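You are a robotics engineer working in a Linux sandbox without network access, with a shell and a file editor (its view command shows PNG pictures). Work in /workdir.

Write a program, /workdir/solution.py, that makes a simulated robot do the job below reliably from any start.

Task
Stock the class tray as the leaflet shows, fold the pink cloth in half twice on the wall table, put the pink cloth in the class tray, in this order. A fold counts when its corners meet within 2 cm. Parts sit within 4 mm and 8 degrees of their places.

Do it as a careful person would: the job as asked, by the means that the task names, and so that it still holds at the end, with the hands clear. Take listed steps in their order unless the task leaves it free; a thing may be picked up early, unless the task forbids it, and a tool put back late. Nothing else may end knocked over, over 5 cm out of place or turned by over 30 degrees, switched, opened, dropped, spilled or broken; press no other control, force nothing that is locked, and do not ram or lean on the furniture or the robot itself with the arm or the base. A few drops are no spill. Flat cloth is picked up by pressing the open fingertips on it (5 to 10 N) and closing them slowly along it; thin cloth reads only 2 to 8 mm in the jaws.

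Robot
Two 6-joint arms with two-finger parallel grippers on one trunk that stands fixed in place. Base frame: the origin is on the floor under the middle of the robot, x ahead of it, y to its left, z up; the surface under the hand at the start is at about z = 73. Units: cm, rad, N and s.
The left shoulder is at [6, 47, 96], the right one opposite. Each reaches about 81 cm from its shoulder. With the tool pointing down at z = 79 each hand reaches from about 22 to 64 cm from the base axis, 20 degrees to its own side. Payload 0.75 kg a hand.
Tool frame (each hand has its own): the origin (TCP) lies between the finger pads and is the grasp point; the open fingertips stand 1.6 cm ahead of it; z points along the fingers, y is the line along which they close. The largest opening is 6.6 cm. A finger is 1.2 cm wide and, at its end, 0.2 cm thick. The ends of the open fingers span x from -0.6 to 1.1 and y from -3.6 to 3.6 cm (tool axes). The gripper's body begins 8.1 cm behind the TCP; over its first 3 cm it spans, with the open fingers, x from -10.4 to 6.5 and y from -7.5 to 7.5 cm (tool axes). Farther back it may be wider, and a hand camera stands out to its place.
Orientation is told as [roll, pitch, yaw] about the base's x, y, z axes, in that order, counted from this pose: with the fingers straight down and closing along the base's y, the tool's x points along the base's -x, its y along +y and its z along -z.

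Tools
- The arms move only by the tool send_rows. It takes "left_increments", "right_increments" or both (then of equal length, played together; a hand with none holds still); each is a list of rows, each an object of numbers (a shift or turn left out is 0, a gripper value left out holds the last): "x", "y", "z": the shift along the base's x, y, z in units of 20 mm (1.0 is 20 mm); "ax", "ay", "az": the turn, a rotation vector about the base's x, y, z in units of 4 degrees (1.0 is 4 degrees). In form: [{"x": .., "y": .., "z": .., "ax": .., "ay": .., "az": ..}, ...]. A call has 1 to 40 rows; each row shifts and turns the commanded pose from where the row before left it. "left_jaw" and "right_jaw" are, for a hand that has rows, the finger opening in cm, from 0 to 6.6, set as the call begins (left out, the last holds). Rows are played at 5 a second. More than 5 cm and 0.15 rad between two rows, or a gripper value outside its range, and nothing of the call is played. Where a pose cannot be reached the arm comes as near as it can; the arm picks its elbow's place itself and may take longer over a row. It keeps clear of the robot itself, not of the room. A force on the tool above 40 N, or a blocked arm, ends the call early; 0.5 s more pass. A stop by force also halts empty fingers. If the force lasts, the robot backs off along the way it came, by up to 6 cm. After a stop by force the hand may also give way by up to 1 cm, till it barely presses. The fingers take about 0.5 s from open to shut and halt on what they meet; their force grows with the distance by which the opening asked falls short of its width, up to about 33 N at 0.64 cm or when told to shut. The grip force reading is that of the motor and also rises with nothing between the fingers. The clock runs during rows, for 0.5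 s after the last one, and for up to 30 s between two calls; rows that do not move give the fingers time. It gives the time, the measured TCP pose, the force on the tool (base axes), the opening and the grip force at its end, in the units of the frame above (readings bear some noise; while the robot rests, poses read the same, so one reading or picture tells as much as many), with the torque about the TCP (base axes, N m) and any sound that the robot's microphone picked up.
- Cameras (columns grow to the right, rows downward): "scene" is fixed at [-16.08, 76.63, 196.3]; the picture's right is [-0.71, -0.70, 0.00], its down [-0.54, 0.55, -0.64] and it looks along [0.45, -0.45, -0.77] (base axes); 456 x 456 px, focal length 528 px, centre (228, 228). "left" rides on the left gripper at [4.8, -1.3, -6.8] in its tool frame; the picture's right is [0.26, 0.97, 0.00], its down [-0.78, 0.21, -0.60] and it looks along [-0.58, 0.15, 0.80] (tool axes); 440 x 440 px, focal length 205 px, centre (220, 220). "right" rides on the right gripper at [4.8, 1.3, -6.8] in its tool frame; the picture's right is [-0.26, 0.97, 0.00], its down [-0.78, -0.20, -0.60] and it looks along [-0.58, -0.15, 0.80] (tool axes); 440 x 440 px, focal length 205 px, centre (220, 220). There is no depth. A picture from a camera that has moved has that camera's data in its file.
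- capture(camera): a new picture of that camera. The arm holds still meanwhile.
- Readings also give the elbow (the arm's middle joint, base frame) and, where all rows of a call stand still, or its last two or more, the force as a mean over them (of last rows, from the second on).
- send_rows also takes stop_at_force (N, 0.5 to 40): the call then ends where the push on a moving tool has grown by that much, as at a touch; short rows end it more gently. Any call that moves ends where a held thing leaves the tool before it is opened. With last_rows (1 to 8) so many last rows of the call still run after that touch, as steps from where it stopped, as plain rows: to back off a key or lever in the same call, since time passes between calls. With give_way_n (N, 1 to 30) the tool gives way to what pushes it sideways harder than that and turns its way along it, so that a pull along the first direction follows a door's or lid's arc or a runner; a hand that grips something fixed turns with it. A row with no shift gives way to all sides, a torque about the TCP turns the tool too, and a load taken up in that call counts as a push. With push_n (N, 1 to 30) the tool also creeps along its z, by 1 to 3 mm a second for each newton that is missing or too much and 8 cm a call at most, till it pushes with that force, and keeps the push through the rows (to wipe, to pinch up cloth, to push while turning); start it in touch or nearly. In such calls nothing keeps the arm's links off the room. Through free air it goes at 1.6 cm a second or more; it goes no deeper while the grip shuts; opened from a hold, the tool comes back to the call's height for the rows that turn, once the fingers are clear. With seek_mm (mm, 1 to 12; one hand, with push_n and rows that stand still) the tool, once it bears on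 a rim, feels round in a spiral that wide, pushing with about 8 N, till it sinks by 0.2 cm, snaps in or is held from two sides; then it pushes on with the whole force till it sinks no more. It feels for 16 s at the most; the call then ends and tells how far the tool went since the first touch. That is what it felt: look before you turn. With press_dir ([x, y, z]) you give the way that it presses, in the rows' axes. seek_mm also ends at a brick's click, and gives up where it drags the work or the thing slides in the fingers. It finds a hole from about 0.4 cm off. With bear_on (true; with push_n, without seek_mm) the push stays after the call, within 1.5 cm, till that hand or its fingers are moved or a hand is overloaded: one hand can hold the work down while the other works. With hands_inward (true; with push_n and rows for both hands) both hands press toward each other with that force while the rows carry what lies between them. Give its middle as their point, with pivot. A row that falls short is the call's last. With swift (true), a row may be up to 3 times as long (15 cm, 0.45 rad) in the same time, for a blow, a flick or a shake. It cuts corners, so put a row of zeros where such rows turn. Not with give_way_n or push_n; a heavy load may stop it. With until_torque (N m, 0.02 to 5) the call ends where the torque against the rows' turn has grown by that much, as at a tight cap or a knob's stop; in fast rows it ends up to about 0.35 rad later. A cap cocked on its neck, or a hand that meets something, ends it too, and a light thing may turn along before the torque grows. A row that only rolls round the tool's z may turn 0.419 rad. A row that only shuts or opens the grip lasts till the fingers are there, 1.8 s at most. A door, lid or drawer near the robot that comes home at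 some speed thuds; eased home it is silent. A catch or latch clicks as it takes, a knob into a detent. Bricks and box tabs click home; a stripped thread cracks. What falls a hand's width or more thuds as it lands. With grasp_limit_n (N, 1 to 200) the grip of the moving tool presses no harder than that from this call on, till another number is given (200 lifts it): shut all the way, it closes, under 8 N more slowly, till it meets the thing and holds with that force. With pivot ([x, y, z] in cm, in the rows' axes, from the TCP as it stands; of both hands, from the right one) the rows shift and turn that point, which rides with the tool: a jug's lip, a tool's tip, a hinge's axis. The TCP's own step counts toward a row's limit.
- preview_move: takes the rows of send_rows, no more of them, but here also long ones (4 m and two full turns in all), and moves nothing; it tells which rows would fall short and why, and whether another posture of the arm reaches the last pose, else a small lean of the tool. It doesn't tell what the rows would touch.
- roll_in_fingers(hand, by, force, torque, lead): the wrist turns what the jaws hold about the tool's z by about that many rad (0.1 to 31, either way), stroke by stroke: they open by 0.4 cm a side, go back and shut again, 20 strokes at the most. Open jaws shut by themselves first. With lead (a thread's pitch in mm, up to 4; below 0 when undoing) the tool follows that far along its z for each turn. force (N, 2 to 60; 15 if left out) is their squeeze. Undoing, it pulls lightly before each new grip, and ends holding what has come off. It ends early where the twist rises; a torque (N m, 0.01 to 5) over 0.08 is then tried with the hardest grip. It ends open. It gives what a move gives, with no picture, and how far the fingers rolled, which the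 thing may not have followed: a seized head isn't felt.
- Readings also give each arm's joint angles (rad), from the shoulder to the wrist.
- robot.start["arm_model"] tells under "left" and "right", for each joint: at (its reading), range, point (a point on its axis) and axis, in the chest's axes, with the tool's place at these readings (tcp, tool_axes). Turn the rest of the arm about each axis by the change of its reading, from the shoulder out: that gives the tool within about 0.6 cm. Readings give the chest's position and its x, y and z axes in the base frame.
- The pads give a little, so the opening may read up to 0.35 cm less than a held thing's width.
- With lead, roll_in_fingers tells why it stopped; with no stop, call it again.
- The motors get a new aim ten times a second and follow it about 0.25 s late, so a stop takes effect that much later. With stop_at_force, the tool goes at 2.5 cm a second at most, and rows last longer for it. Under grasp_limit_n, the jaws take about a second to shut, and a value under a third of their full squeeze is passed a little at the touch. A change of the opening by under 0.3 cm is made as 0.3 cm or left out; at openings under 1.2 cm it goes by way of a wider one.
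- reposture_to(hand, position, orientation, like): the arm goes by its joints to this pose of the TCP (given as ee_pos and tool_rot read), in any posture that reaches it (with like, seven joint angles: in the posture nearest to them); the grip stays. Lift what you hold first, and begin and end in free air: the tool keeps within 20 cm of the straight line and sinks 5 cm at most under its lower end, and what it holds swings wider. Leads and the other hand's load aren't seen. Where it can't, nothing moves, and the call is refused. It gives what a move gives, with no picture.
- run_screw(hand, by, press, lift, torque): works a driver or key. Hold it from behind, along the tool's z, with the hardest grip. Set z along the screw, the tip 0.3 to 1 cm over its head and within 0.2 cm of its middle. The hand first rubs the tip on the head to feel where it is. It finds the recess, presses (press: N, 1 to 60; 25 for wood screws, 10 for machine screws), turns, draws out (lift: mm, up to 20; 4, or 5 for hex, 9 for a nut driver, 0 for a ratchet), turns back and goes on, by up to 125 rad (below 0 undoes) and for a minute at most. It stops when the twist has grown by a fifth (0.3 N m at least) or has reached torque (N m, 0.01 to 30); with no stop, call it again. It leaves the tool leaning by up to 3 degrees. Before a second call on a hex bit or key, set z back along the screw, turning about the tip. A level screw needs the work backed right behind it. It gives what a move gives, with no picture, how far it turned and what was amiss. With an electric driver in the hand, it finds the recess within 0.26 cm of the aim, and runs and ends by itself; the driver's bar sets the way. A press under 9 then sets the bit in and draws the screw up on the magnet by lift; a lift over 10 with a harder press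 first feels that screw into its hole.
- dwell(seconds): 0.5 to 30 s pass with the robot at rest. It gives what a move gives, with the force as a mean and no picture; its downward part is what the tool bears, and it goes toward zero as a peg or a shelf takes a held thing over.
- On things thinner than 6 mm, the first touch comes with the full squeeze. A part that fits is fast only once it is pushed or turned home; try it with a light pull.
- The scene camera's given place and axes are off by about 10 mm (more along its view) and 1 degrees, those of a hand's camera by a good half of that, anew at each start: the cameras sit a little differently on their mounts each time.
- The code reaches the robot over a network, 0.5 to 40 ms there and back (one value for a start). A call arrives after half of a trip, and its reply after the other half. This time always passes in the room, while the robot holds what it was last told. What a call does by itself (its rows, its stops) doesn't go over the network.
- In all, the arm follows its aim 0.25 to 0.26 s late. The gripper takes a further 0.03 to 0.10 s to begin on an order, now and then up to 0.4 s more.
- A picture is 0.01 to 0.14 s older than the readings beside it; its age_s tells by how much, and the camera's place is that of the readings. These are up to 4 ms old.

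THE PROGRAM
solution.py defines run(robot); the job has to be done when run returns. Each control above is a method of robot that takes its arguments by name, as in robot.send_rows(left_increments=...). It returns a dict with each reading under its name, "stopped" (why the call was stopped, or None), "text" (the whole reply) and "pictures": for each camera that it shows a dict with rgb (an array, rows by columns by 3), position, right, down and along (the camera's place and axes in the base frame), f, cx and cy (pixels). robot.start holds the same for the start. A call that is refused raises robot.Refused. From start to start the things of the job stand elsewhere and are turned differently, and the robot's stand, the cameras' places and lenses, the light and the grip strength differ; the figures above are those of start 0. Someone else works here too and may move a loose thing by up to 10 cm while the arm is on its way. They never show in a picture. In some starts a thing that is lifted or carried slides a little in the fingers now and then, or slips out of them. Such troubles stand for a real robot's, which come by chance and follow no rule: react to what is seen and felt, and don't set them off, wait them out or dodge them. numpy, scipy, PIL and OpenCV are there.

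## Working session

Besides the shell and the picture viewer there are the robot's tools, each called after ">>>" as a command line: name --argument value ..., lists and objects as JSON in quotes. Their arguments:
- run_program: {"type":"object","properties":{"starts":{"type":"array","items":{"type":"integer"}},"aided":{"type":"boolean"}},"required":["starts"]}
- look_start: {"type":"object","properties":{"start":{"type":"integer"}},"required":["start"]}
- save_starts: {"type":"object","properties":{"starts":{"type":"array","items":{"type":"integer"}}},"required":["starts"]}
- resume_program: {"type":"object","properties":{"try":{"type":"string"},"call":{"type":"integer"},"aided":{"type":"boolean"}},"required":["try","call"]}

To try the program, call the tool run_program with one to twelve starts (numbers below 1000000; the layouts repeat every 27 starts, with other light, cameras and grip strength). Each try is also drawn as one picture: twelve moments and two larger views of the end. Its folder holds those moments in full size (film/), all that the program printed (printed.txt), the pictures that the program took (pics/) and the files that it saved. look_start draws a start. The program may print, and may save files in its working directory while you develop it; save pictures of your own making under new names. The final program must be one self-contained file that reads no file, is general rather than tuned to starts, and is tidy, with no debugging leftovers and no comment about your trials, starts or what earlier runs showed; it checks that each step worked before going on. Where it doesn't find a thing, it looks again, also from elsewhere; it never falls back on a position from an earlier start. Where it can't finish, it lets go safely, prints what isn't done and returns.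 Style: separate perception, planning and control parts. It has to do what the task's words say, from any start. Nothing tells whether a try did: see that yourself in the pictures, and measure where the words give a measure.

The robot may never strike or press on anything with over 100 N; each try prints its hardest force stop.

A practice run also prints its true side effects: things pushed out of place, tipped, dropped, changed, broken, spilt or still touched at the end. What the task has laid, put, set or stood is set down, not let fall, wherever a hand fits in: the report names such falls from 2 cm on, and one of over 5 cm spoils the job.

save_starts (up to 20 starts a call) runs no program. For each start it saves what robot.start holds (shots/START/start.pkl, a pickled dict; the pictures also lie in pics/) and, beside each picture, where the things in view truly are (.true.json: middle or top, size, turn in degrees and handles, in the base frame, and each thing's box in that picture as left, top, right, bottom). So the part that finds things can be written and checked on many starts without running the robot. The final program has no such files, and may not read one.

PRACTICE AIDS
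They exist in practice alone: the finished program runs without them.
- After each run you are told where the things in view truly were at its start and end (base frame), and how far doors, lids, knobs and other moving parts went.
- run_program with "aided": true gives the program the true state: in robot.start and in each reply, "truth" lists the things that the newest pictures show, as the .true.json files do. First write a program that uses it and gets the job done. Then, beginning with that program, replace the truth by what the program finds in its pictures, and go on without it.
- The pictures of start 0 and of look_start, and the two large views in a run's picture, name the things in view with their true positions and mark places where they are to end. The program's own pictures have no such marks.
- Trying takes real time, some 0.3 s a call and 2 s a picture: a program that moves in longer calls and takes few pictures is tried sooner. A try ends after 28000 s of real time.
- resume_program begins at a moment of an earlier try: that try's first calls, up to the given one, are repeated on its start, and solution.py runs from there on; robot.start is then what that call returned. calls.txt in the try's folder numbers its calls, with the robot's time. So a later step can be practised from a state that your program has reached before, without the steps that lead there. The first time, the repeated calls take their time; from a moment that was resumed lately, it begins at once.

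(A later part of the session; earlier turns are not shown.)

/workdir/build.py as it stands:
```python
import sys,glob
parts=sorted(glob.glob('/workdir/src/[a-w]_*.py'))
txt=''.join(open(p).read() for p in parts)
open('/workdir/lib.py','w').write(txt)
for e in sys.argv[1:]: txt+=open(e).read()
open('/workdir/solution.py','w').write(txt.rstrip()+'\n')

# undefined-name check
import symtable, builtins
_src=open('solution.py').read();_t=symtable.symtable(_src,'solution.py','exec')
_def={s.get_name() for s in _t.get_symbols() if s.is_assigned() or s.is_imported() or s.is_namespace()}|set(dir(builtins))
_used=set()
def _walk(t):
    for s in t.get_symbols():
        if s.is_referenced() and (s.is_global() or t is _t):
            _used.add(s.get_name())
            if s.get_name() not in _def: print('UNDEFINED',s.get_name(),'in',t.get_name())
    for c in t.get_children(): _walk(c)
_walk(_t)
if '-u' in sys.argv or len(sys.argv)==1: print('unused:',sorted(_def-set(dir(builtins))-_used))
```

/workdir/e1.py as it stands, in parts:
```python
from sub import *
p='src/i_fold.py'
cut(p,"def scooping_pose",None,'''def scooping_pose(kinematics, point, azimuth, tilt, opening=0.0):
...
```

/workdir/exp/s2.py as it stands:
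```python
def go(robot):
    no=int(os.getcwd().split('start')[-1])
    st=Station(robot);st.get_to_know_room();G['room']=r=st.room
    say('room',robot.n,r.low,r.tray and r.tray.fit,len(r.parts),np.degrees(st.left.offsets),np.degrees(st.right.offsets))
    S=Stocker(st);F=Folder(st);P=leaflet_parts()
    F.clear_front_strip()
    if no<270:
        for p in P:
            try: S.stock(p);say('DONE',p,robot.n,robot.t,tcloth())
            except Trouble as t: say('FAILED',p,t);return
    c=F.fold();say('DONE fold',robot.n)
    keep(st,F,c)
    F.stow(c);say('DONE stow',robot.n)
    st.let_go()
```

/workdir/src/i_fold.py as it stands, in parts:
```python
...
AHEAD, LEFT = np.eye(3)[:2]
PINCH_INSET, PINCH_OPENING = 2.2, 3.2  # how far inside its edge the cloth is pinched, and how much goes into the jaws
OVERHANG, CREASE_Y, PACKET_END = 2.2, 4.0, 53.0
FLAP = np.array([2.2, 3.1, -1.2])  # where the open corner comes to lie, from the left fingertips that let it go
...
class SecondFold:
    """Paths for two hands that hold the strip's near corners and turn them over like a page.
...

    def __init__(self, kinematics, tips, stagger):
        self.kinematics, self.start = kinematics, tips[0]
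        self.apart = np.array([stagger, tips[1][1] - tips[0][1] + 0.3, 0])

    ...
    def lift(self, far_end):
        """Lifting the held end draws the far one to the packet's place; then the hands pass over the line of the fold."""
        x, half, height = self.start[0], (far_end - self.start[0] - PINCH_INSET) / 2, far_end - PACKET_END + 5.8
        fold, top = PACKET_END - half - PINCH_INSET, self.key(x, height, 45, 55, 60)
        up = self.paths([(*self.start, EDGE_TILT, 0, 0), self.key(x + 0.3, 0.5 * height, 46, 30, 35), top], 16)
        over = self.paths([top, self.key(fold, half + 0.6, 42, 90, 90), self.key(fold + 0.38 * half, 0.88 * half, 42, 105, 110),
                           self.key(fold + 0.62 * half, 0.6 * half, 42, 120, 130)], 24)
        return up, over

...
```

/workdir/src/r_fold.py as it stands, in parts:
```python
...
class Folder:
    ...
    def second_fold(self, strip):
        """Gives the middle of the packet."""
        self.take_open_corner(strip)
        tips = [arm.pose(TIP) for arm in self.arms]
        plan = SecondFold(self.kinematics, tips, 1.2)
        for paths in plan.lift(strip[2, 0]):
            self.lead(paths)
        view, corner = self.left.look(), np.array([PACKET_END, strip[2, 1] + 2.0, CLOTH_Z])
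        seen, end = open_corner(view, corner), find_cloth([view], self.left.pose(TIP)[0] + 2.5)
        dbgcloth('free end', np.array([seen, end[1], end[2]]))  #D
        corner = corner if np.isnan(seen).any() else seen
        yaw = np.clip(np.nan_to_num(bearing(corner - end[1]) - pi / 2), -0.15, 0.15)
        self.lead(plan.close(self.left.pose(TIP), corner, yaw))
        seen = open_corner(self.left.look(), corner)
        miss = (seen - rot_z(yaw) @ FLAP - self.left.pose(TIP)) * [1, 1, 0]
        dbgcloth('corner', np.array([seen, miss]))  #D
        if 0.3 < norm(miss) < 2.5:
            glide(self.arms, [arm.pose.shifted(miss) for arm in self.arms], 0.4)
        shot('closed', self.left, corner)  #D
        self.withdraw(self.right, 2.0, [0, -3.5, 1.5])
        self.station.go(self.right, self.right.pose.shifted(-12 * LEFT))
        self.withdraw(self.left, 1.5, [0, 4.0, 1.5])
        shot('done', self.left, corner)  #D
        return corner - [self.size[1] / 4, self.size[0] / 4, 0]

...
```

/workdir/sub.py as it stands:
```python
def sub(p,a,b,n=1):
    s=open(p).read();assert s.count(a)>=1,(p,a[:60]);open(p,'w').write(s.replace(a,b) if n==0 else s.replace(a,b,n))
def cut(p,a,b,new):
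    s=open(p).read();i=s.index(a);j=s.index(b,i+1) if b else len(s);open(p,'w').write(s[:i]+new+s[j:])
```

View /workdir/v/m.png

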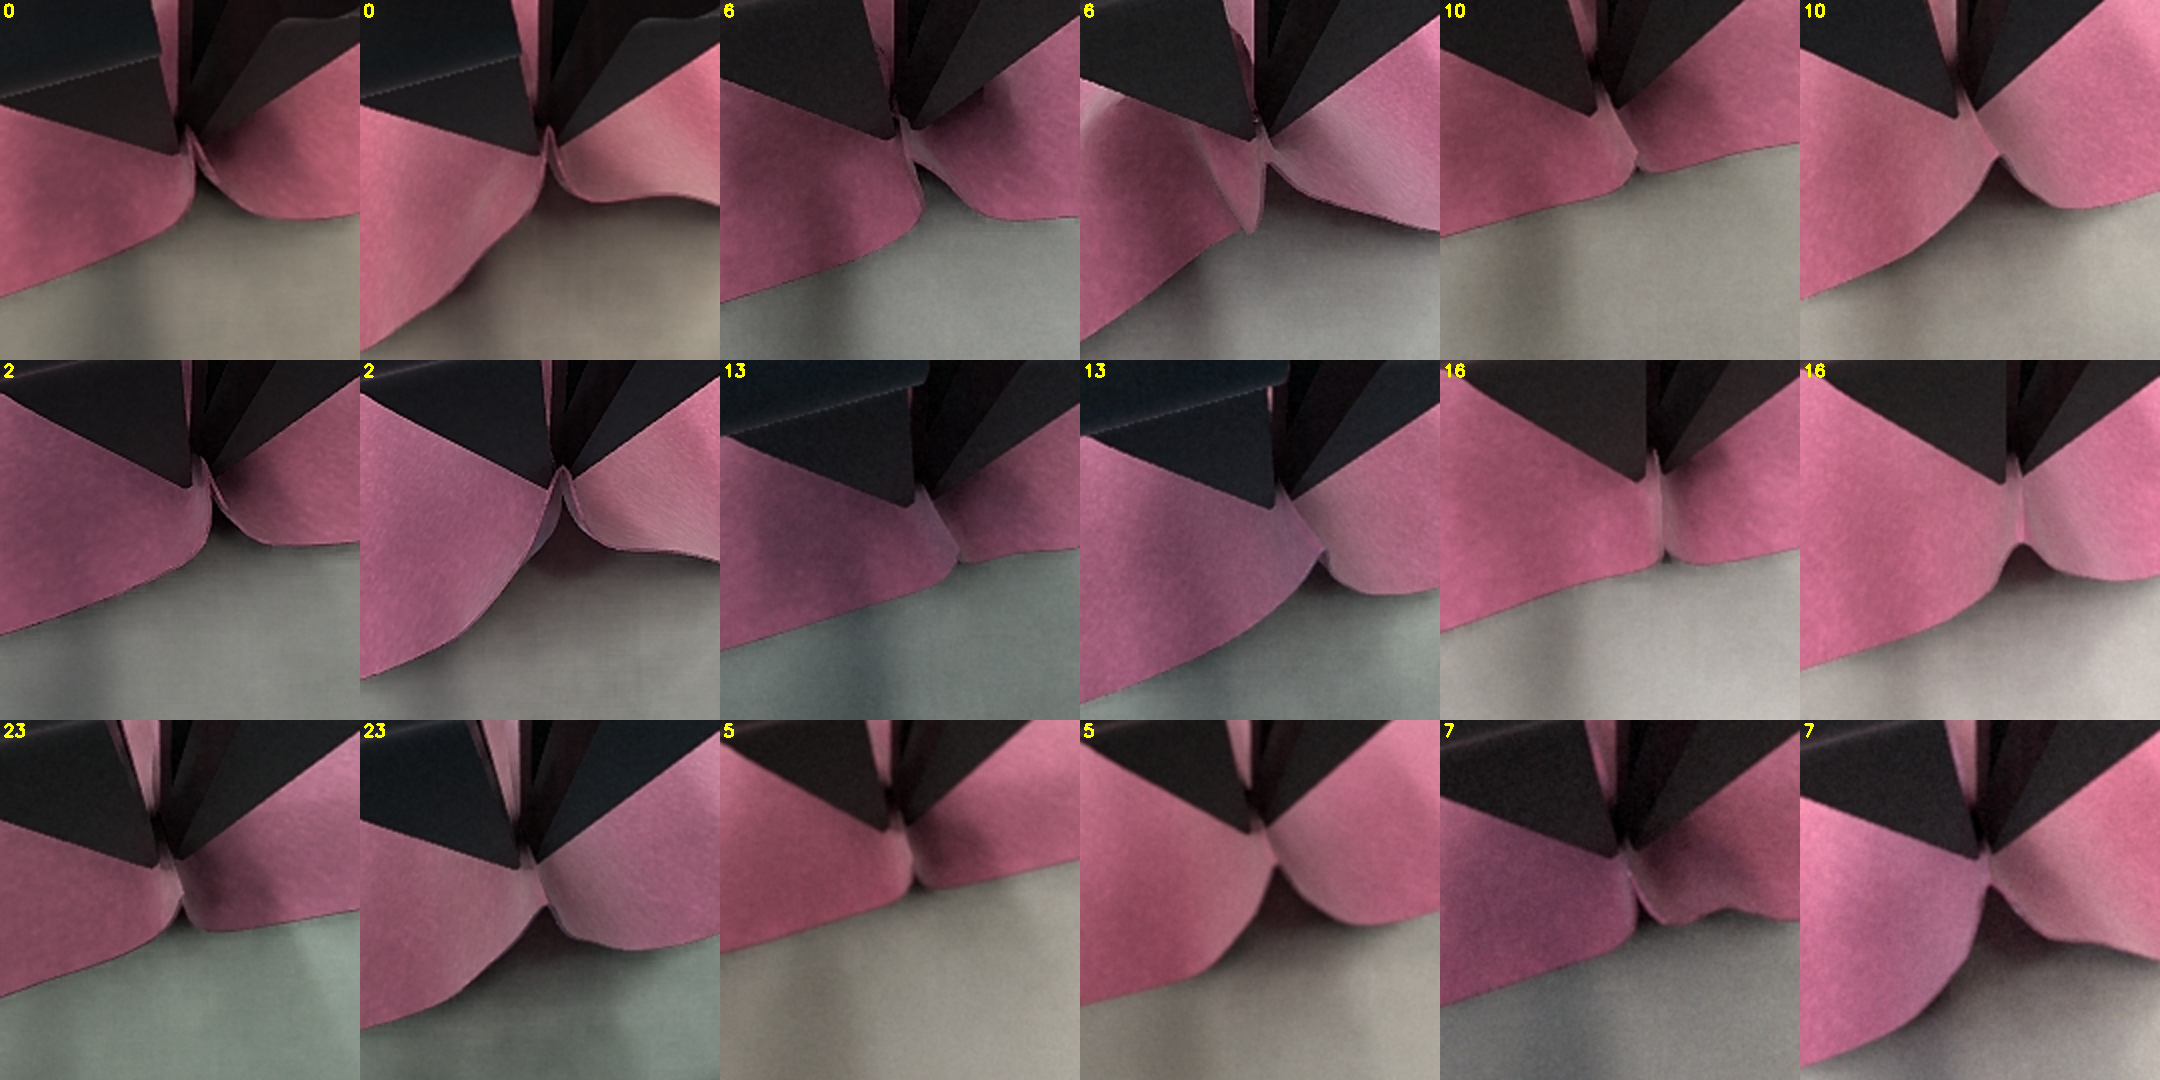

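```bash
cd /workdir && python - <<'E'
from sub import *
p='src/i_fold.py'
sub(p,"PINCH_INSET, PINCH_OPENING = 2.2, 3.2","PINCH_INSET, PINCH_OPENING = 1.1, 3.2")
sub(p,"(far_end - self.start[0] - PINCH_INSET) / 2","(far_end - self.start[0] - FLAP[0]) / 2")
sub(p,"PACKET_END - half - PINCH_INSET,","PACKET_END - half - FLAP[0],")
sub(p,"def __init__(self, kinematics, tips, stagger):","def __init__(self, kinematics, tips):")
sub(p,"np.array([stagger, tips[1][1]","np.array([PINCH_INSET - 1.0, tips[1][1]")
sub('src/r_fold.py',"SecondFold(self.kinematics, tips, 1.2)","SecondFold(self.kinematics, tips)")
E
python build.py exp/dbg.py exp/s2.py
cat > t47.py <<'E'
import sys,glob,re,numpy as np
np.set_printoptions(precision=1,suppress=True,linewidth=190,sign=' ',floatmode='fixed')
def C(l): return np.array([list(map(float,x.split()[-3:] if i<3 else x.split()[:3])) for i,x in enumerate(l.split('|'))])
sp=lambda c:np.linalg.norm(c[:,None]-c,axis=2).max().round(1)
for f in sorted(sum([glob.glob(f'runs/{r}_start*/out.txt') for r in sys.argv[1:]],[])):
    L=open(f).read().split('\n');g=lambda k:[l for l in L if re.match(r'P \d+ '+k,l) and '|' in l]
    o=[f[5:8]+'_'+f.split('start')[1].split('/')[0].ljust(4),sum('P tent' in l for l in L)]
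    if g('f1'):
        l=g('f1')[0];tz=float(l.split('tip')[1].strip(' []').split()[2]);z=-C(l)[:,2]+np.array([tz,-tz,-tz,tz]);o+=['hang',z[[0,3,1,2]]]
    if g('under'):
        a=C(g('under')[0]);o+=['strip',np.array([a[0,1]-a[3,1],a[1,1]-a[2,1]])]
    if g('done'):
        a=C(g('done')[-1])[:,:2];a-=a[3];o+=['x',a[:3,0],'y',a[:3,1],sp(a)]
    s=[l for l in L if l.startswith('stowed') and '|' in l]
    if s:
        b=C(s[-1])[:,1::-1];b-=b[3];o+=['tray',b[:3,0],b[:3,1],sp(b),g('spine')[-1].split('tip')[0].split()[-1]]
    e=[l for l in L if 'Trouble:' in l or 'Error' in l]
    print(*o,*(x[-40:] for x in e))
E
python t47.py 075 076
```

```text
075_272  1 hang [ 12.9  12.9  12.6  12.4] strip [-0.2  0.5] x [ 0.7 -0.3  0.3] y [-0.1  0.7 -0.1] 1.3 tray [ 0.4  0.2 -0.1] [-0.3 -0.3 -0.3] 0.5 0.42
075_275  1 hang [ 12.6  12.6  12.6  12.5] strip [-0.4  0.5] x [ 0.6  0.4  1.1] y [-0.4  0.4 -0.6] 1.3 tray [ 0.7  0.7  0.4] [-1.8 -2.1 -2.0] 2.2 0.17 lie wholly in the tray's big compartment
075_276  1 hang [ 12.8  12.7  12.6  12.5] strip [-0.1  1.3] x [ 0.8  0.6  1.1] y [-0.2  0.7  0.1] 1.1 tray [ 1.1  0.9  0.5] [-1.1 -1.4 -1.1] 1.7 0.18 lie wholly in the tray's big compartment
075_277  1 hang [ 10.7  11.4  12.7  12.5] strip [-0.4  1.1] x [ 0.6  0.6  0.5] y [-0.4  0.4 -0.8] 1.2 tray [ 0.9  0.9  0.9] [-2.3 -2.2 -2.7] 2.8 0.20 lie wholly in the tray's big compartment
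075_281  2 hang [ 12.7  12.7  12.5  12.5] strip [ 0.0  0.6] x [ 0.6  0.2  0.3] y [ 0.0  1.8 -0.3] 2.1 tray [ 0.7  0.4 -0.2] [-0.1  0.7  0.6] 1.1 0.22
075_293  1 hang [ 10.4  11.5  12.2  11.5] strip [ 2.1  1.5] x [ 0.1 -0.2 -1.7] y [ 2.3  2.1 -1.5] 4.2 tray [ 0.4  0.3 -0.7] [ 2.1  1.1  0.2] 2.2 0.24
075_295  1 hang [ 12.8  12.8  12.4  12.2] strip [-0.1  0.5] x [ 0.8  0.2 -0.2] y [-0.1 -0.4 -2.4] 2.5 tray [ 1.6  1.6  1.0] [-1.7 -1.7 -0.9] 2.3 0.45 lie wholly in the tray's big compartment
075_301  1 hang [ 12.5  12.7  12.6  12.4] strip [ 1.0  0.6] x [ 0.0 -0.5 -0.2] y [ 1.4  1.8  1.0] 1.9 tray [ 0.2 -0.2 -0.7] [ 0.7  0.9  0.8] 1.1 0.26
075_306  1 hang [ 10.1  12.6  11.9  11.7] strip [-2.1  0.5] x [ 1.1 -0.9  0.3] y [-1.7 -0.8 -1.6] 2.2 tray [ 0.5 -1.7 -1.7] [-0.9  0.7  0.1] 2.7 0.42
075_316  1 hang [ 12.6  12.7  12.5  12.4] strip [-0.2  0.4] x [ 0.7  0.7  1.1] y [-0.3  0.2 -0.2] 1.1 tray [ 0.7  0.7  0.4] [-0.6 -0.6 -0.1] 0.9 0.20
076_0    1 hang [ 12.4  12.5  12.0  11.4] strip [ 0.6  1.6] x [ 0.8  0.1  1.0] y [ 0.6  0.2 -1.7] 2.3 tray [ 0.7  0.6  0.1] [ 0.0 -1.4 -3.0] 3.1 0.25
076_10   1 hang [ 12.8  11.5  12.4  12.3] strip [ 1.8  1.9] x [ 0.8  0.5 -0.5] y [ 1.9  3.3  0.3] 3.3 tray [ 1.2  1.2  0.2] [ 0.4 -0.1 -1.4] 2.1 0.22 lie wholly in the tray's big compartment
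076_12   0
076_13   1 hang [ 13.0  13.0  12.5  12.4] strip [-0.1  0.5] x [ 0.7 -0.2  0.4] y [-0.2  0.3 -0.3] 1.0 tray [ 0.5  0.4 -0.2] [-0.3 -0.9 -0.5] 1.0 0.24
076_14   0
076_16   1 hang [ 12.4  12.4  12.6  12.5] strip [ 0.1  0.5] x [ 0.6  0.2  0.5] y [ 0.0  0.6 -0.3] 0.9 tray [ 0.4  0.3 -0.2] [-0.1 -0.2 -0.2] 0.6 0.25
076_2    1 hang [ 12.7  12.8  12.1  11.9] strip [-0.2  0.7] x [ 0.6 -0.3  0.2] y [-0.2  0.5 -0.5] 1.1 tray [ 0.5  0.2 -0.2] [-0.5 -0.5 -0.8] 0.8 0.34
076_20   1 hang [ 10.2  12.3  12.7  12.5] strip [-3.9  0.4] x [ 2.2 -1.7  0.2] y [-3.6  0.1 -0.5] 5.4 tray [ 7.7  5.1 -1.3] [-11.5 -12.1   0.5] 15.0 0.73 lie wholly in the tray's big compartment
076_23   1 hang [ 12.5  12.5  12.6  12.4] strip [ 0.3  0.5] x [ 0.5  0.3  0.7] y [ 0.3  0.2 -0.6] 0.9 tray [ 0.3  0.2 -0.1] [ 0.1 -0.3 -0.1] 0.4 0.29
076_5    1 hang [ 12.4  12.5  13.1  13.0] strip [-0.3  0.6] x [ 0.6  0.2  0.5] y [-0.3  1.0  0.3] 1.4 tray [ 0.5  0.4 -0.1] [-0.2  0.3  0.5] 0.9 0.31
076_6    1 hang [ 12.6  12.5  10.7  11.7] strip [-0.4 -0.7] x [ 0.4  1.2  0.9] y [-0.2 -1.8 -1.2] 2.2 tray [ 0.7  0.6 -0.5] [-1.1 -3.0 -2.6] 3.1 0.23
076_7    1 hang [ 11.4  14.5  12.8  12.4] strip [-1.9  1.6] x [ 2.0 -0.9  0.5] y [-2.0  2.4  1.6] 5.3 tray [ 1.7  1.4  0.8] [-2.4 -1.9 -1.3] 2.9 0.22
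```

>>> run_program --starts '[270,276,277,280,290,293,295,306,281,275]' --aided true

```text
start 270: the program ran to its end; ended at 277 s after 187 calls; force stops 0; side effects: none; picture: runs/077_start270/film.png
truly, at the start (base frame, cm): class tray middle [53.4, -29.7, 76.4], turned -93.0 degrees; ribbon spool middle [43.7, 37.9, 74.5], turned 152.0 degrees; ribbon spool middle [48.1, 51.0, 74.2], turned -62.0 degrees; ribbon spool middle [45.3, 25.8, 73.9], turned 90.0 degrees; ribbon spool middle [36.4, 48.5, 74.4], turned -161.0 degrees; ribbon spool middle [73.2, 49.2, 73.9], turned -35.0 degrees; stamen tube middle [35.3, 34.2, 76.4], turned -33.0 degrees; stamen tube middle [38.0, 26.5, 73.9], turned 175.0 degrees; stamen tube middle [51.9, 33.8, 77.0], turned -110.0 degrees; stamen tube middle [72.5, 34.0, 76.4], turned -66.0 degrees; tint pot middle [57.7, 36.3, 75.7], turned -70.0 degrees; tint pot middle [59.5, 43.9, 75.7], turned 123.0 degrees; pink cloth middle [49.1, 2.8, 73.1], its own corners [[35.4, 19.5, 73.1], [34.9, -13.7, 73.1], [62.6, -13.5, 73.1], [63.2, 18.6, 73.1]], 98% lying open; wall table top [56.1, 5.0, 73.0], turned -90.0 degrees; class tray top [47.6, -29.5, 73.5], turned -93.0 degrees; parts board middle [52.2, 39.5, 74.1], turned -90.0 degrees
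truly, at the end (base frame, cm): class tray middle [53.4, -29.7, 76.4], turned -93.0 degrees; ribbon spool middle [43.7, 37.9, 74.5], turned 152.0 degrees; ribbon spool middle [48.1, 51.0, 74.2], turned -62.0 degrees; ribbon spool middle [45.3, 25.8, 73.9], turned 90.0 degrees; ribbon spool middle [36.4, 48.5, 74.4], turned -161.0 degrees; ribbon spool middle [73.2, 49.2, 73.9], turned -35.0 degrees; stamen tube middle [35.3, 34.2, 76.4], turned -33.0 degrees; stamen tube middle [38.0, 26.5, 73.9], turned 175.0 degrees; stamen tube middle [51.9, 33.8, 77.0], turned -110.0 degrees; stamen tube middle [72.5, 34.0, 76.4], turned -66.0 degrees; tint pot middle [57.7, 36.3, 75.7], turned -70.0 degrees; tint pot middle [59.5, 43.9, 75.7], turned 123.0 degrees; pink cloth middle [46.6, -30.2, 73.7], its own corners [[52.6, -21.7, 73.8], [52.9, -21.8, 73.7], [53.0, -22.3, 73.6], [52.7, -22.2, 73.8]], 26% lying open; wall table top [56.1, 5.0, 73.0], turned -90.0 degrees; class tray top [47.6, -29.5, 73.5], turned -93.0 degrees; parts board middle [52.2, 39.5, 74.1], turned -90.0 degrees

start 276: the program ran to its end; ended at 281 s after 193 calls; force stops 0; side effects: none; picture: runs/077_start276/film.png
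truly, at the start (base frame, cm): class tray middle [54.1, -35.1, 76.4], turned 96.0 degrees; ribbon spool middle [31.1, 22.8, 74.2], turned 25.0 degrees; ribbon spool middle [40.9, 46.0, 74.2], turned -35.0 degrees; ribbon spool middle [30.4, 37.5, 74.3], turned -5.0 degrees; ribbon spool middle [69.5, 35.1, 73.9], turned -56.0 degrees; ribbon spool middle [54.4, 47.5, 73.9], turned -151.0 degrees; stamen tube middle [44.8, 29.5, 77.0], turned 24.0 degrees; stamen tube middle [66.1, 31.8, 73.8], turned 87.0 degrees; stamen tube middle [53.5, 26.3, 77.0], turned -6.0 degrees; stamen tube middle [44.4, 35.8, 77.0], turned -97.0 degrees; tint pot middle [32.3, 30.1, 75.7], turned -103.0 degrees; tint pot middle [68.1, 42.4, 75.1], turned -100.0 degrees; pink cloth middle [45.7, 1.5, 73.1], its own corners [[31.8, 18.0, 73.1], [31.7, -15.2, 73.1], [59.4, -14.6, 73.1], [59.6, 17.5, 73.1]], 98% lying open; wall table top [51.0, 0.0, 73.0], turned -90.0 degrees; class tray top [59.8, -34.5, 73.5], turned 96.0 degrees; parts board middle [47.2, 34.5, 74.1], turned -90.0 degrees
truly, at the end (base frame, cm): class tray middle [54.1, -35.1, 76.4], turned 96.0 degrees; ribbon spool middle [31.1, 22.8, 74.2], turned 25.0 degrees; ribbon spool middle [40.9, 46.0, 74.2], turned -35.0 degrees; ribbon spool middle [30.4, 37.5, 74.3], turned -5.0 degrees; ribbon spool middle [69.5, 35.1, 73.9], turned -56.0 degrees; ribbon spool middle [54.4, 47.5, 73.9], turned -151.0 degrees; stamen tube middle [44.8, 29.5, 77.0], turned 24.0 degrees; stamen tube middle [66.1, 31.8, 73.8], turned 87.0 degrees; stamen tube middle [53.5, 26.3, 77.0], turned -7.0 degrees; stamen tube middle [44.4, 35.8, 77.0], turned -97.0 degrees; tint pot middle [32.3, 30.1, 75.7], turned -103.0 degrees; tint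 pot middle [68.1, 42.4, 75.1], turned -100.0 degrees; pink cloth middle [58.9, -34.8, 73.7], its own corners [[64.1, -25.7, 73.7], [63.9, -25.7, 73.6], [64.0, -26.3, 73.6], [63.9, -26.1, 73.8]], 26% lying open; wall table top [51.0, 0.0, 73.0], turned -90.0 degrees; class tray top [59.8, -34.5, 73.5], turned 96.0 degrees; parts board middle [47.2, 34.5, 74.1], turned -90.0 degrees

start 277: the program ran to its end; ended at 267 s after 180 calls; force stops 0; side effects: none; picture: runs/077_start277/film.png
truly, at the start (base frame, cm): class tray middle [54.5, -26.6, 76.4], turned -91.0 degrees; ribbon spool middle [42.5, 40.8, 74.5], turned -165.0 degrees; ribbon spool middle [68.8, 44.6, 73.9], turned -164.0 degrees; ribbon spool middle [32.8, 49.5, 74.5], turned 48.0 degrees; ribbon spool middle [31.1, 57.0, 73.9], turned -33.0 degrees; ribbon spool middle [52.8, 47.0, 74.5], turned -5.0 degrees; stamen tube middle [53.0, 30.0, 76.4], turned -48.0 degrees; stamen tube middle [38.2, 56.5, 76.4], turned -63.0 degrees; stamen tube middle [51.9, 41.3, 77.0], turned -133.0 degrees; stamen tube middle [69.1, 54.2, 76.4], turned -60.0 degrees; tint pot middle [43.8, 56.1, 75.1], turned -10.0 degrees; tint pot middle [46.5, 31.4, 74.3], turned 5.0 degrees; pink cloth middle [42.4, 10.4, 73.1], its own corners [[28.1, 26.6, 73.1], [28.8, -6.6, 73.1], [56.5, -5.4, 73.1], [56.0, 26.7, 73.1]], 98% lying open; wall table top [51.0, 10.0, 73.0], turned -90.0 degrees; class tray top [48.8, -26.5, 73.5], turned -91.0 degrees; parts board middle [47.2, 44.5, 74.1], turned -90.0 degrees
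truly, at the end (base frame, cm): class tray middle [54.5, -26.6, 76.4], turned -91.0 degrees; ribbon spool middle [42.5, 40.8, 74.5], turned -165.0 degrees; ribbon spool middle [68.8, 44.6, 73.9], turned -164.0 degrees; ribbon spool middle [32.8, 49.5, 74.5], turned 48.0 degrees; ribbon spool middle [31.1, 57.0, 73.9], turned -33.0 degrees; ribbon spool middle [52.8, 47.0, 74.5], turned -5.0 degrees; stamen tube middle [53.0, 30.0, 76.4], turned -48.0 degrees; stamen tube middle [38.2, 56.5, 76.4], turned -63.0 degrees; stamen tube middle [51.9, 41.3, 77.0], turned -133.0 degrees; stamen tube middle [69.1, 54.2, 76.4], turned -60.0 degrees; tint pot middle [43.8, 56.1, 75.1], turned -10.0 degrees; tint pot middle [46.5, 31.4, 74.3], turned 5.0 degrees; pink cloth middle [48.0, -27.3, 73.8], its own corners [[54.6, -18.7, 73.8], [54.1, -19.0, 73.7], [54.0, -19.6, 73.6], [54.7, -19.9, 73.8]], 26% lying open; wall table top [51.0, 10.0, 73.0], turned -90.0 degrees; class tray top [48.8, -26.5, 73.5], turned -91.0 degrees; parts board middle [47.2, 44.5, 74.1], turned -90.0 degrees

start 280: the program ran to its end; ended at 278 s after 185 calls; force stops 0; side effects: none; picture: runs/077_start280/film.png
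truly, at the start (base frame, cm): class tray middle [57.0, -39.4, 76.4], turned -90.0 degrees; ribbon spool middle [35.7, 25.1, 74.3], turned 1.0 degrees; ribbon spool middle [47.2, 17.1, 73.9], turned -57.0 degrees; ribbon spool middle [34.9, 35.7, 74.2], turned -27.0 degrees; ribbon spool middle [56.9, 21.9, 74.5], turned 44.0 degrees; ribbon spool middle [59.4, 30.6, 74.5], turned 50.0 degrees; stamen tube middle [71.1, 26.8, 73.8], turned 89.0 degrees; stamen tube middle [64.2, 14.1, 76.4], turned -87.0 degrees; stamen tube middle [37.3, 41.8, 76.4], turned 129.0 degrees; stamen tube middle [75.1, 33.4, 76.4], turned -65.0 degrees; tint pot middle [41.9, 33.0, 75.7], turned -7.0 degrees; tint pot middle [50.6, 31.7, 75.7], turned -15.0 degrees; pink cloth middle [50.6, -5.6, 73.1], its own corners [[38.4, 12.2, 73.1], [35.0, -20.8, 73.1], [62.6, -23.0, 73.1], [66.1, 8.9, 73.1]], 99% lying open; wall table top [56.0, -5.0, 73.0], turned -90.0 degrees; class tray top [51.3, -39.4, 73.5], turned -90.0 degrees; parts board middle [52.2, 29.5, 74.1], turned -90.0 degrees
truly, at the end (base frame, cm): class tray middle [57.0, -39.4, 76.4], turned -90.0 degrees; ribbon spool middle [35.7, 25.1, 74.3], turned 1.0 degrees; ribbon spool middle [47.5, 17.5, 73.9], turned -51.0 degrees; ribbon spool middle [34.9, 35.7, 74.2], turned -27.0 degrees; ribbon spool middle [56.9, 21.9, 74.5], turned 44.0 degrees; ribbon spool middle [59.4, 30.6, 74.5], turned 50.0 degrees; stamen tube middle [71.1, 26.8, 73.8], turned 89.0 degrees; stamen tube middle [64.2, 14.1, 76.4], turned -87.0 degrees; stamen tube middle [37.3, 41.8, 76.4], turned 129.0 degrees; stamen tube middle [75.1, 33.4, 76.4], turned -65.0 degrees; tint pot middle [41.9, 33.0, 75.7], turned -7.0 degrees; tint pot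 middle [50.6, 31.7, 75.7], turned -15.0 degrees; pink cloth middle [50.3, -37.7, 74.2], its own corners [[52.4, -28.5, 74.3], [51.5, -28.4, 74.2], [50.2, -29.3, 73.7], [52.3, -29.3, 74.1]], 18% lying open; wall table top [56.0, -5.0, 73.0], turned -90.0 degrees; class tray top [51.3, -39.4, 73.5], turned -90.0 degrees; parts board middle [52.2, 29.5, 74.1], turned -90.0 degrees

start 290: the program ran to its end; ended at 286 s after 190 calls; force stops 0; side effects: none; picture: runs/077_start290/film.png
truly, at the start (base frame, cm): class tray middle [53.2, -34.8, 76.4], turned -93.0 degrees; ribbon spool middle [34.8, 26.1, 74.2], turned 153.0 degrees; ribbon spool middle [48.9, 35.2, 74.5], turned 79.0 degrees; ribbon spool middle [39.2, 42.6, 74.5], turned 102.0 degrees; ribbon spool middle [73.6, 44.1, 73.9], turned 168.0 degrees; ribbon spool middle [47.8, 23.9, 74.3], turned -23.0 degrees; stamen tube middle [72.7, 36.9, 76.4], turned -61.0 degrees; stamen tube middle [71.1, 33.3, 73.8], turned -91.0 degrees; stamen tube middle [73.7, 26.7, 76.4], turned -142.0 degrees; stamen tube middle [55.3, 46.6, 76.4], turned 119.0 degrees; tint pot middle [47.0, 47.8, 75.1], turned -88.0 degrees; tint pot middle [62.1, 46.7, 74.3], turned -178.0 degrees; pink cloth middle [48.7, -1.6, 73.1], its own corners [[37.5, 16.9, 73.1], [32.3, -15.9, 73.1], [59.7, -19.7, 73.1], [64.9, 12.0, 73.1]], 99% lying open; wall table top [56.0, 0.0, 73.0], turned -90.0 degrees; class tray top [47.5, -34.5, 73.5], turned -93.0 degrees; parts board middle [52.2, 34.5, 74.1], turned -90.0 degrees
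truly, at the end (base frame, cm): class tray middle [53.2, -34.8, 76.4], turned -93.0 degrees; ribbon spool middle [34.8, 26.2, 74.2], turned 155.0 degrees; ribbon spool middle [39.3, 42.8, 74.5], turned 102.0 degrees; ribbon spool middle [73.6, 44.1, 73.9], turned 168.0 degrees; ribbon spool middle [48.0, 24.2, 74.3], turned -23.0 degrees; stamen tube middle [72.7, 36.9, 76.4], turned -61.0 degrees; stamen tube middle [71.2, 33.3, 73.8], turned -91.0 degrees; stamen tube middle [73.7, 26.7, 76.4], turned -142.0 degrees; stamen tube middle [55.3, 46.6, 76.4], turned 119.0 degrees; tint pot middle [47.0, 47.8, 75.1], turned -88.0 degrees; tint pot middle [62.1, 46.7, 74.3], turned -178.0 degrees; pink cloth middle [46.2, -35.1, 73.8], its own corners [[52.3, -26.5, 73.7], [51.7, -26.5, 73.6], [51.9, -27.2, 73.6], [52.3, -26.8, 73.8]], 27% lying open; wall table top [56.0, 0.0, 73.0], turned -90.0 degrees; class tray top [47.5, -34.5, 73.5], turned -93.0 degrees; parts board middle [52.3, 34.7, 74.1], turned -90.0 degrees; leaflet middle [72.3, 1.6, 87.7], turned -89.0 degrees

start 293: the program ran to its end; ended at 320 s after 215 calls; force stops 0; side effects: none; picture: runs/077_start293/film.png
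truly, at the start (base frame, cm): class tray middle [55.7, -20.7, 76.4], turned -91.0 degrees; ribbon spool middle [69.5, 57.5, 74.3], turned 158.0 degrees; ribbon spool middle [49.0, 54.2, 74.5], turned 179.0 degrees; ribbon spool middle [42.8, 47.9, 74.5], turned 98.0 degrees; ribbon spool middle [74.3, 46.3, 73.9], turned -63.0 degrees; ribbon spool middle [35.3, 39.9, 74.2], turned -149.0 degrees; stamen tube middle [62.2, 34.5, 76.4], turned 38.0 degrees; stamen tube middle [55.9, 35.6, 76.4], turned -157.0 degrees; stamen tube middle [50.5, 36.3, 76.4], turned -178.0 degrees; stamen tube middle [57.7, 48.9, 77.0], turned 56.0 degrees; tint pot middle [38.9, 63.0, 75.1], turned -73.0 degrees; tint pot middle [43.8, 35.3, 75.1], turned -28.0 degrees; pink cloth middle [51.1, 11.5, 73.1], its own corners [[37.4, 28.2, 73.1], [36.9, -5.0, 73.1], [64.6, -4.8, 73.1], [65.2, 27.3, 73.1]], 100% lying open; wall table top [56.1, 15.0, 73.0], turned -90.0 degrees; class tray top [49.9, -20.6, 73.5], turned -91.0 degrees; parts board middle [52.9, 49.6, 74.1], turned -91.0 degrees
truly, at the end (base frame, cm): class tray middle [55.7, -20.7, 76.4], turned -91.0 degrees; ribbon spool middle [69.5, 57.5, 74.3], turned 158.0 degrees; ribbon spool middle [49.0, 54.2, 74.5], turned 179.0 degrees; ribbon spool middle [42.8, 47.9, 74.5], turned 98.0 degrees; ribbon spool middle [74.3, 46.3, 73.9], turned -63.0 degrees; ribbon spool middle [35.3, 39.9, 74.2], turned -149.0 degrees; stamen tube middle [62.2, 34.5, 76.4], turned 38.0 degrees; stamen tube middle [55.9, 35.6, 76.4], turned -157.0 degrees; stamen tube middle [50.5, 36.3, 76.4], turned -178.0 degrees; stamen tube middle [57.7, 48.9, 77.0], turned 56.0 degrees; tint pot middle [38.9, 63.0, 75.1], turned -73.0 degrees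; tint pot middle [43.8, 35.3, 75.1], turned -28.0 degrees; pink cloth middle [48.7, -19.6, 73.8], its own corners [[54.5, -10.7, 73.8], [53.9, -10.8, 73.7], [53.9, -11.1, 73.6], [54.5, -11.2, 73.9]], 26% lying open; wall table top [56.1, 15.0, 73.0], turned -90.0 degrees; class tray top [49.9, -20.6, 73.5], turned -91.0 degrees; parts board middle [52.9, 49.6, 74.1], turned -91.0 degrees

start 295: the program ran to its end; ended at 280 s after 190 calls; force stops 1, the hardest at 40 N; side effects: none; picture: runs/077_start295/film.png
truly, at the start (base frame, cm): class tray middle [55.2, -39.7, 76.4], turned 82.0 degrees; ribbon spool middle [52.3, 19.5, 74.4], turned 72.0 degrees; ribbon spool middle [34.2, 30.0, 74.5], turned -138.0 degrees; ribbon spool middle [69.3, 24.6, 73.9], turned -137.0 degrees; ribbon spool middle [54.1, 29.6, 74.5], turned -49.0 degrees; ribbon spool middle [36.1, 37.9, 74.5], turned 73.0 degrees; stamen tube middle [43.1, 31.1, 77.0], turned 43.0 degrees; stamen tube middle [64.7, 42.3, 76.4], turned 96.0 degrees; stamen tube middle [71.6, 30.6, 76.4], turned -115.0 degrees; stamen tube middle [52.7, 38.8, 77.0], turned 120.0 degrees; tint pot middle [69.7, 37.6, 75.1], turned 103.0 degrees; tint pot middle [46.1, 36.6, 75.7], turned -96.0 degrees; pink cloth middle [45.7, -3.5, 73.1], its own corners [[31.8, 13.0, 73.1], [31.7, -20.2, 73.1], [59.4, -19.6, 73.1], [59.6, 12.5, 73.1]], 98% lying open; wall table top [51.0, -5.0, 73.0], turned -90.0 degrees; class tray top [60.9, -40.5, 73.5], turned 82.0 degrees; leaflet middle [67.0, -2.7, 87.7], turned -92.0 degrees
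truly, at the end (base frame, cm): class tray middle [55.2, -39.7, 76.4], turned 82.0 degrees; ribbon spool middle [52.3, 19.7, 74.4], turned 72.0 degrees; ribbon spool middle [34.2, 30.0, 74.5], turned -138.0 degrees; ribbon spool middle [69.3, 24.6, 73.9], turned -137.0 degrees; ribbon spool middle [54.1, 29.6, 74.5], turned -49.0 degrees; ribbon spool middle [36.1, 37.9, 74.5], turned 73.0 degrees; stamen tube middle [43.1, 31.1, 77.0], turned 43.0 degrees; stamen tube middle [64.7, 42.3, 76.4], turned 96.0 degrees; stamen tube middle [71.6, 30.6, 76.4], turned -115.0 degrees; stamen tube middle [52.7, 38.8, 77.0], turned 120.0 degrees; tint pot middle [69.7, 37.6, 75.1], turned 103.0 degrees; tint pot middle [46.1, 36.6, 75.7], turned -96.0 degrees; pink cloth middle [58.8, -40.0, 73.8], its own corners [[63.9, -30.8, 73.9], [63.8, -31.1, 73.8], [64.4, -31.7, 73.6], [64.2, -31.3, 74.0]], 26% lying open; wall table top [51.0, -5.0, 73.0], turned -90.0 degrees; class tray top [60.9, -40.5, 73.5], turned 82.0 degrees; parts board middle [47.2, 29.5, 74.1], turned -90.0 degrees

start 306: the program ran to its end; ended at 289 s after 193 calls; force stops 0; side effects: none; picture: runs/077_start306/film.png
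truly, at the start (base frame, cm): class tray middle [55.5, -29.2, 76.4], turned -89.0 degrees; ribbon spool middle [43.2, 26.3, 73.9], turned 86.0 degrees; ribbon spool middle [48.1, 45.2, 74.5], turned -62.0 degrees; ribbon spool middle [38.8, 32.4, 74.5], turned 3.0 degrees; ribbon spool middle [58.2, 37.9, 74.5], turned -66.0 degrees; ribbon spool middle [57.0, 47.8, 74.5], turned -164.0 degrees; stamen tube middle [77.0, 37.8, 76.4], turned -11.0 degrees; stamen tube middle [65.8, 31.2, 77.0], turned 8.0 degrees; stamen tube middle [37.0, 51.1, 76.4], turned 142.0 degrees; stamen tube middle [72.3, 34.2, 76.4], turned 17.0 degrees; tint pot middle [61.3, 30.8, 75.7], turned -177.0 degrees; tint pot middle [70.4, 52.3, 75.1], turned -5.0 degrees; pink cloth middle [46.6, 1.2, 73.1], its own corners [[32.8, 17.8, 73.1], [32.5, -15.4, 73.1], [60.2, -15.0, 73.1], [60.6, 17.1, 73.1]], 99% lying open; wall table top [56.0, 5.0, 73.0], turned -90.0 degrees; class tray top [49.8, -29.3, 73.5], turned -89.0 degrees; leaflet middle [73.2, 7.2, 87.7], turned -89.0 degrees
truly, at the end (base frame, cm): class tray middle [55.5, -29.2, 76.4], turned -89.0 degrees; ribbon spool middle [48.1, 45.2, 74.5], turned -62.0 degrees; ribbon spool middle [38.8, 32.4, 74.5], turned 3.0 degrees; ribbon spool middle [58.2, 37.9, 74.5], turned -66.0 degrees; ribbon spool middle [57.0, 47.8, 74.5], turned -164.0 degrees; stamen tube middle [77.0, 37.8, 76.4], turned -11.0 degrees; stamen tube middle [65.8, 31.2, 77.0], turned 8.0 degrees; stamen tube middle [37.0, 51.1, 76.4], turned 142.0 degrees; stamen tube middle [72.3, 34.2, 76.4], turned 17.0 degrees; tint pot middle [61.3, 30.8, 75.7], turned -177.0 degrees; tint pot middle [70.4, 52.3, 75.1], turned -5.0 degrees; pink cloth middle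 [48.6, -27.6, 73.8], its own corners [[53.7, -18.3, 74.2], [53.4, -18.4, 73.8], [53.5, -18.8, 73.6], [54.3, -19.2, 74.0]], 26% lying open; wall table top [56.0, 5.0, 73.0], turned -90.0 degrees; class tray top [49.8, -29.3, 73.5], turned -89.0 degrees; parts board middle [52.2, 39.5, 74.1], turned -90.0 degrees; leaflet middle [73.2, 7.2, 87.7], turned -89.0 degrees

start 281: the program ran to its end; ended at 326 s after 223 calls; force stops 0; side effects: none; picture: runs/077_start281/film.png
truly, at the start (base frame, cm): class tray middle [49.5, -26.5, 76.4], turned -91.0 degrees; ribbon spool middle [32.8, 58.9, 73.9], turned -67.0 degrees; ribbon spool middle [41.3, 57.9, 73.9], turned 71.0 degrees; ribbon spool middle [29.8, 48.5, 74.2], turned 97.0 degrees; ribbon spool middle [67.4, 44.4, 73.9], turned 115.0 degrees; ribbon spool middle [36.9, 45.5, 74.5], turned -173.0 degrees; stamen tube middle [56.1, 43.2, 77.0], turned -44.0 degrees; stamen tube middle [46.2, 46.2, 77.0], turned 144.0 degrees; stamen tube middle [61.6, 50.9, 77.0], turned -179.0 degrees; stamen tube middle [47.2, 30.2, 76.4], turned 177.0 degrees; tint pot middle [32.6, 31.5, 74.3], turned -171.0 degrees; tint pot middle [56.9, 56.0, 75.1], turned -115.0 degrees; pink cloth middle [44.3, 8.7, 73.1], its own corners [[29.0, 24.0, 73.1], [31.8, -9.1, 73.1], [59.3, -6.2, 73.1], [56.8, 25.8, 73.1]], 99% lying open; wall table top [51.0, 10.0, 73.0], turned -90.0 degrees; class tray top [43.7, -26.4, 73.5], turned -91.0 degrees; parts board middle [47.2, 44.5, 74.1], turned -90.0 degrees
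truly, at the end (base frame, cm): class tray middle [49.5, -26.5, 76.4], turned -91.0 degrees; ribbon spool middle [32.8, 58.9, 73.9], turned -67.0 degrees; ribbon spool middle [41.3, 57.9, 73.9], turned 71.0 degrees; ribbon spool middle [29.8, 48.5, 74.2], turned 97.0 degrees; ribbon spool middle [67.4, 44.4, 73.9], turned 115.0 degrees; ribbon spool middle [36.9, 45.5, 74.5], turned -173.0 degrees; stamen tube middle [56.1, 43.2, 77.0], turned -44.0 degrees; stamen tube middle [46.2, 46.2, 77.0], turned 144.0 degrees; stamen tube middle [61.6, 50.9, 77.0], turned -179.0 degrees; stamen tube middle [49.6, 30.0, 73.8], turned 10.0 degrees; tint pot middle [32.6, 31.5, 74.3], turned -171.0 degrees; tint pot middle [56.9, 56.0, 75.1], turned -115.0 degrees; pink cloth middle [42.0, -26.9, 74.2], its own corners [[49.1, -18.6, 73.6], [38.2, -21.3, 73.8], [46.4, -19.0, 73.6], [49.7, -17.0, 73.6]], 30% lying open; wall table top [51.0, 10.0, 73.0], turned -90.0 degrees; class tray top [43.7, -26.4, 73.5], turned -91.0 degrees; parts board middle [47.2, 44.5, 74.1], turned -90.0 degrees

start 275: the program ran to its end; ended at 307 s after 208 calls; force stops 0; side effects: none; picture: runs/077_start275/film.png
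truly, at the start (base frame, cm): class tray middle [58.0, -25.3, 76.4], turned -87.0 degrees; ribbon spool middle [48.1, 50.5, 74.5], turned 157.0 degrees; ribbon spool middle [74.6, 40.5, 73.9], turned -40.0 degrees; ribbon spool middle [45.7, 31.8, 73.9], turned 47.0 degrees; ribbon spool middle [59.6, 52.3, 74.5], turned -175.0 degrees; ribbon spool middle [69.0, 53.4, 74.3], turned 155.0 degrees; stamen tube middle [54.5, 30.7, 76.4], turned 79.0 degrees; stamen tube middle [53.0, 41.4, 77.0], turned -12.0 degrees; stamen tube middle [42.0, 58.5, 73.8], turned 0.0 degrees; stamen tube middle [54.5, 48.4, 77.0], turned 117.0 degrees; tint pot middle [57.1, 42.2, 75.7], turned -116.0 degrees; tint pot middle [47.6, 57.7, 75.1], turned 47.0 degrees; pink cloth middle [46.7, 11.4, 73.1], its own corners [[32.8, 27.9, 73.1], [32.8, -5.3, 73.1], [60.4, -4.7, 73.1], [60.6, 27.4, 73.1]], 98% lying open; wall table top [56.0, 10.0, 73.0], turned -90.0 degrees; class tray top [52.3, -25.5, 73.5], turned -87.0 degrees; parts board middle [52.2, 44.5, 74.1], turned -90.0 degrees
truly, at the end (base frame, cm): class tray middle [58.0, -25.3, 76.4], turned -87.0 degrees; ribbon spool middle [48.1, 50.5, 74.5], turned 157.0 degrees; ribbon spool middle [74.6, 40.5, 73.9], turned -40.0 degrees; ribbon spool middle [45.7, 31.8, 73.9], turned 47.0 degrees; ribbon spool middle [59.6, 52.3, 74.5], turned -175.0 degrees; ribbon spool middle [69.0, 53.4, 74.3], turned 155.0 degrees; stamen tube middle [53.0, 41.4, 77.0], turned -12.0 degrees; stamen tube middle [42.0, 58.5, 73.8], turned 0.0 degrees; stamen tube middle [54.5, 48.4, 77.0], turned 117.0 degrees; tint pot middle [57.1, 42.2, 75.7], turned -116.0 degrees; tint pot middle [47.6, 57.7, 75.1], turned 47.0 degrees; pink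 cloth middle [51.2, -24.6, 73.7], its own corners [[55.8, -15.3, 73.8], [56.5, -15.5, 73.7], [56.5, -15.9, 73.6], [56.0, -15.8, 73.8]], 26% lying open; wall table top [56.0, 10.0, 73.0], turned -90.0 degrees; class tray top [52.3, -25.5, 73.5], turned -87.0 degrees; parts board middle [52.2, 44.5, 74.1], turned -90.0 degrees; leaflet middle [73.5, 11.5, 87.7], turned -90.0 degrees
```

```bash
cd /workdir && python t47.py 077
```

```text
077_270  1 hang [ 12.8  12.7  12.8  12.8] strip [-0.1  0.5] x [ 0.7  0.6  0.8] y [-0.1  0.4 -0.1] 0.8 tray [ 0.5  0.4 -0.1] [-0.1  0.2  0.3] 0.7 0.24
077_275  1 hang [ 12.6  12.6  12.7  12.6] strip [-0.5  0.7] x [ 0.6  0.5  0.9] y [-0.5  0.5 -0.1] 1.0 tray [ 0.5  0.3 -0.1] [-0.2  0.5  0.5] 0.9 0.45
077_276  1 hang [ 12.8  12.7  12.8  12.5] strip [ 0.1  0.4] x [ 0.7  0.2  0.5] y [ 0.1  0.5  0.1] 0.7 tray [ 0.4  0.4 -0.2] [ 0.2  0.0  0.1] 0.6 0.33
077_277  1 hang [ 12.6  12.4  12.4  10.7] strip [-0.3  2.3] x [ 1.5  0.1  1.8] y [-0.2 -0.1 -3.3] 3.8 tray [ 1.2  0.9  0.3] [-0.1 -0.6 -0.7] 1.2 0.23
077_280  1 hang [ 12.9  12.7  12.3  12.3] strip [ 1.6  0.8] x [ 0.4  1.0  1.4] y [ 1.4  2.3  1.2] 2.5 tray [ 0.8  0.9  0.0] [ 0.1 -0.8 -2.1] 2.3 0.24 lie wholly in the tray's big compartment
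077_281  2 hang [ 12.3  12.3   9.6  14.9] strip [-0.3 -5.0] x [-1.7 -6.1 -1.6] y [ -0.5 -13.1  -0.4] 14.5 tray [-1.6 -4.3 -2.0] [ -0.6 -11.5  -3.3] 12.3 0.28
077_290  1 hang [ 12.4  12.5  12.9  12.7] strip [-0.2  0.5] x [ 0.6  0.4  0.6] y [-0.1  0.2 -0.3] 0.7 tray [ 0.3  0.3 -0.4] [ 0.0 -0.6 -0.4] 0.8 0.26
077_293  1 hang [ 11.7  10.4  13.0  12.6] strip [-0.5  0.5] x [ 0.8  0.7  1.0] y [-0.4 -0.4 -1.4] 1.7 tray [ 0.5  0.4  0.1] [ 0.0 -0.6 -0.6] 0.7 0.40
077_295  1 hang [ 12.7  12.8  12.5  12.6] strip [ 0.4  0.3] x [ 0.4 -0.2 -0.3] y [ 0.3  1.1  0.4] 1.1 tray [ 0.5  0.2 -0.4] [-0.3 -0.4  0.2] 1.0 0.27
077_306  1 hang [ 12.8  12.7  12.5  12.3] strip [-0.4  0.6] x [ 0.8  0.9  1.5] y [-0.2  0.2 -0.8] 1.7 tray [ 0.9  0.8  0.4] [-0.6 -0.9 -0.8] 1.2 0.18
```

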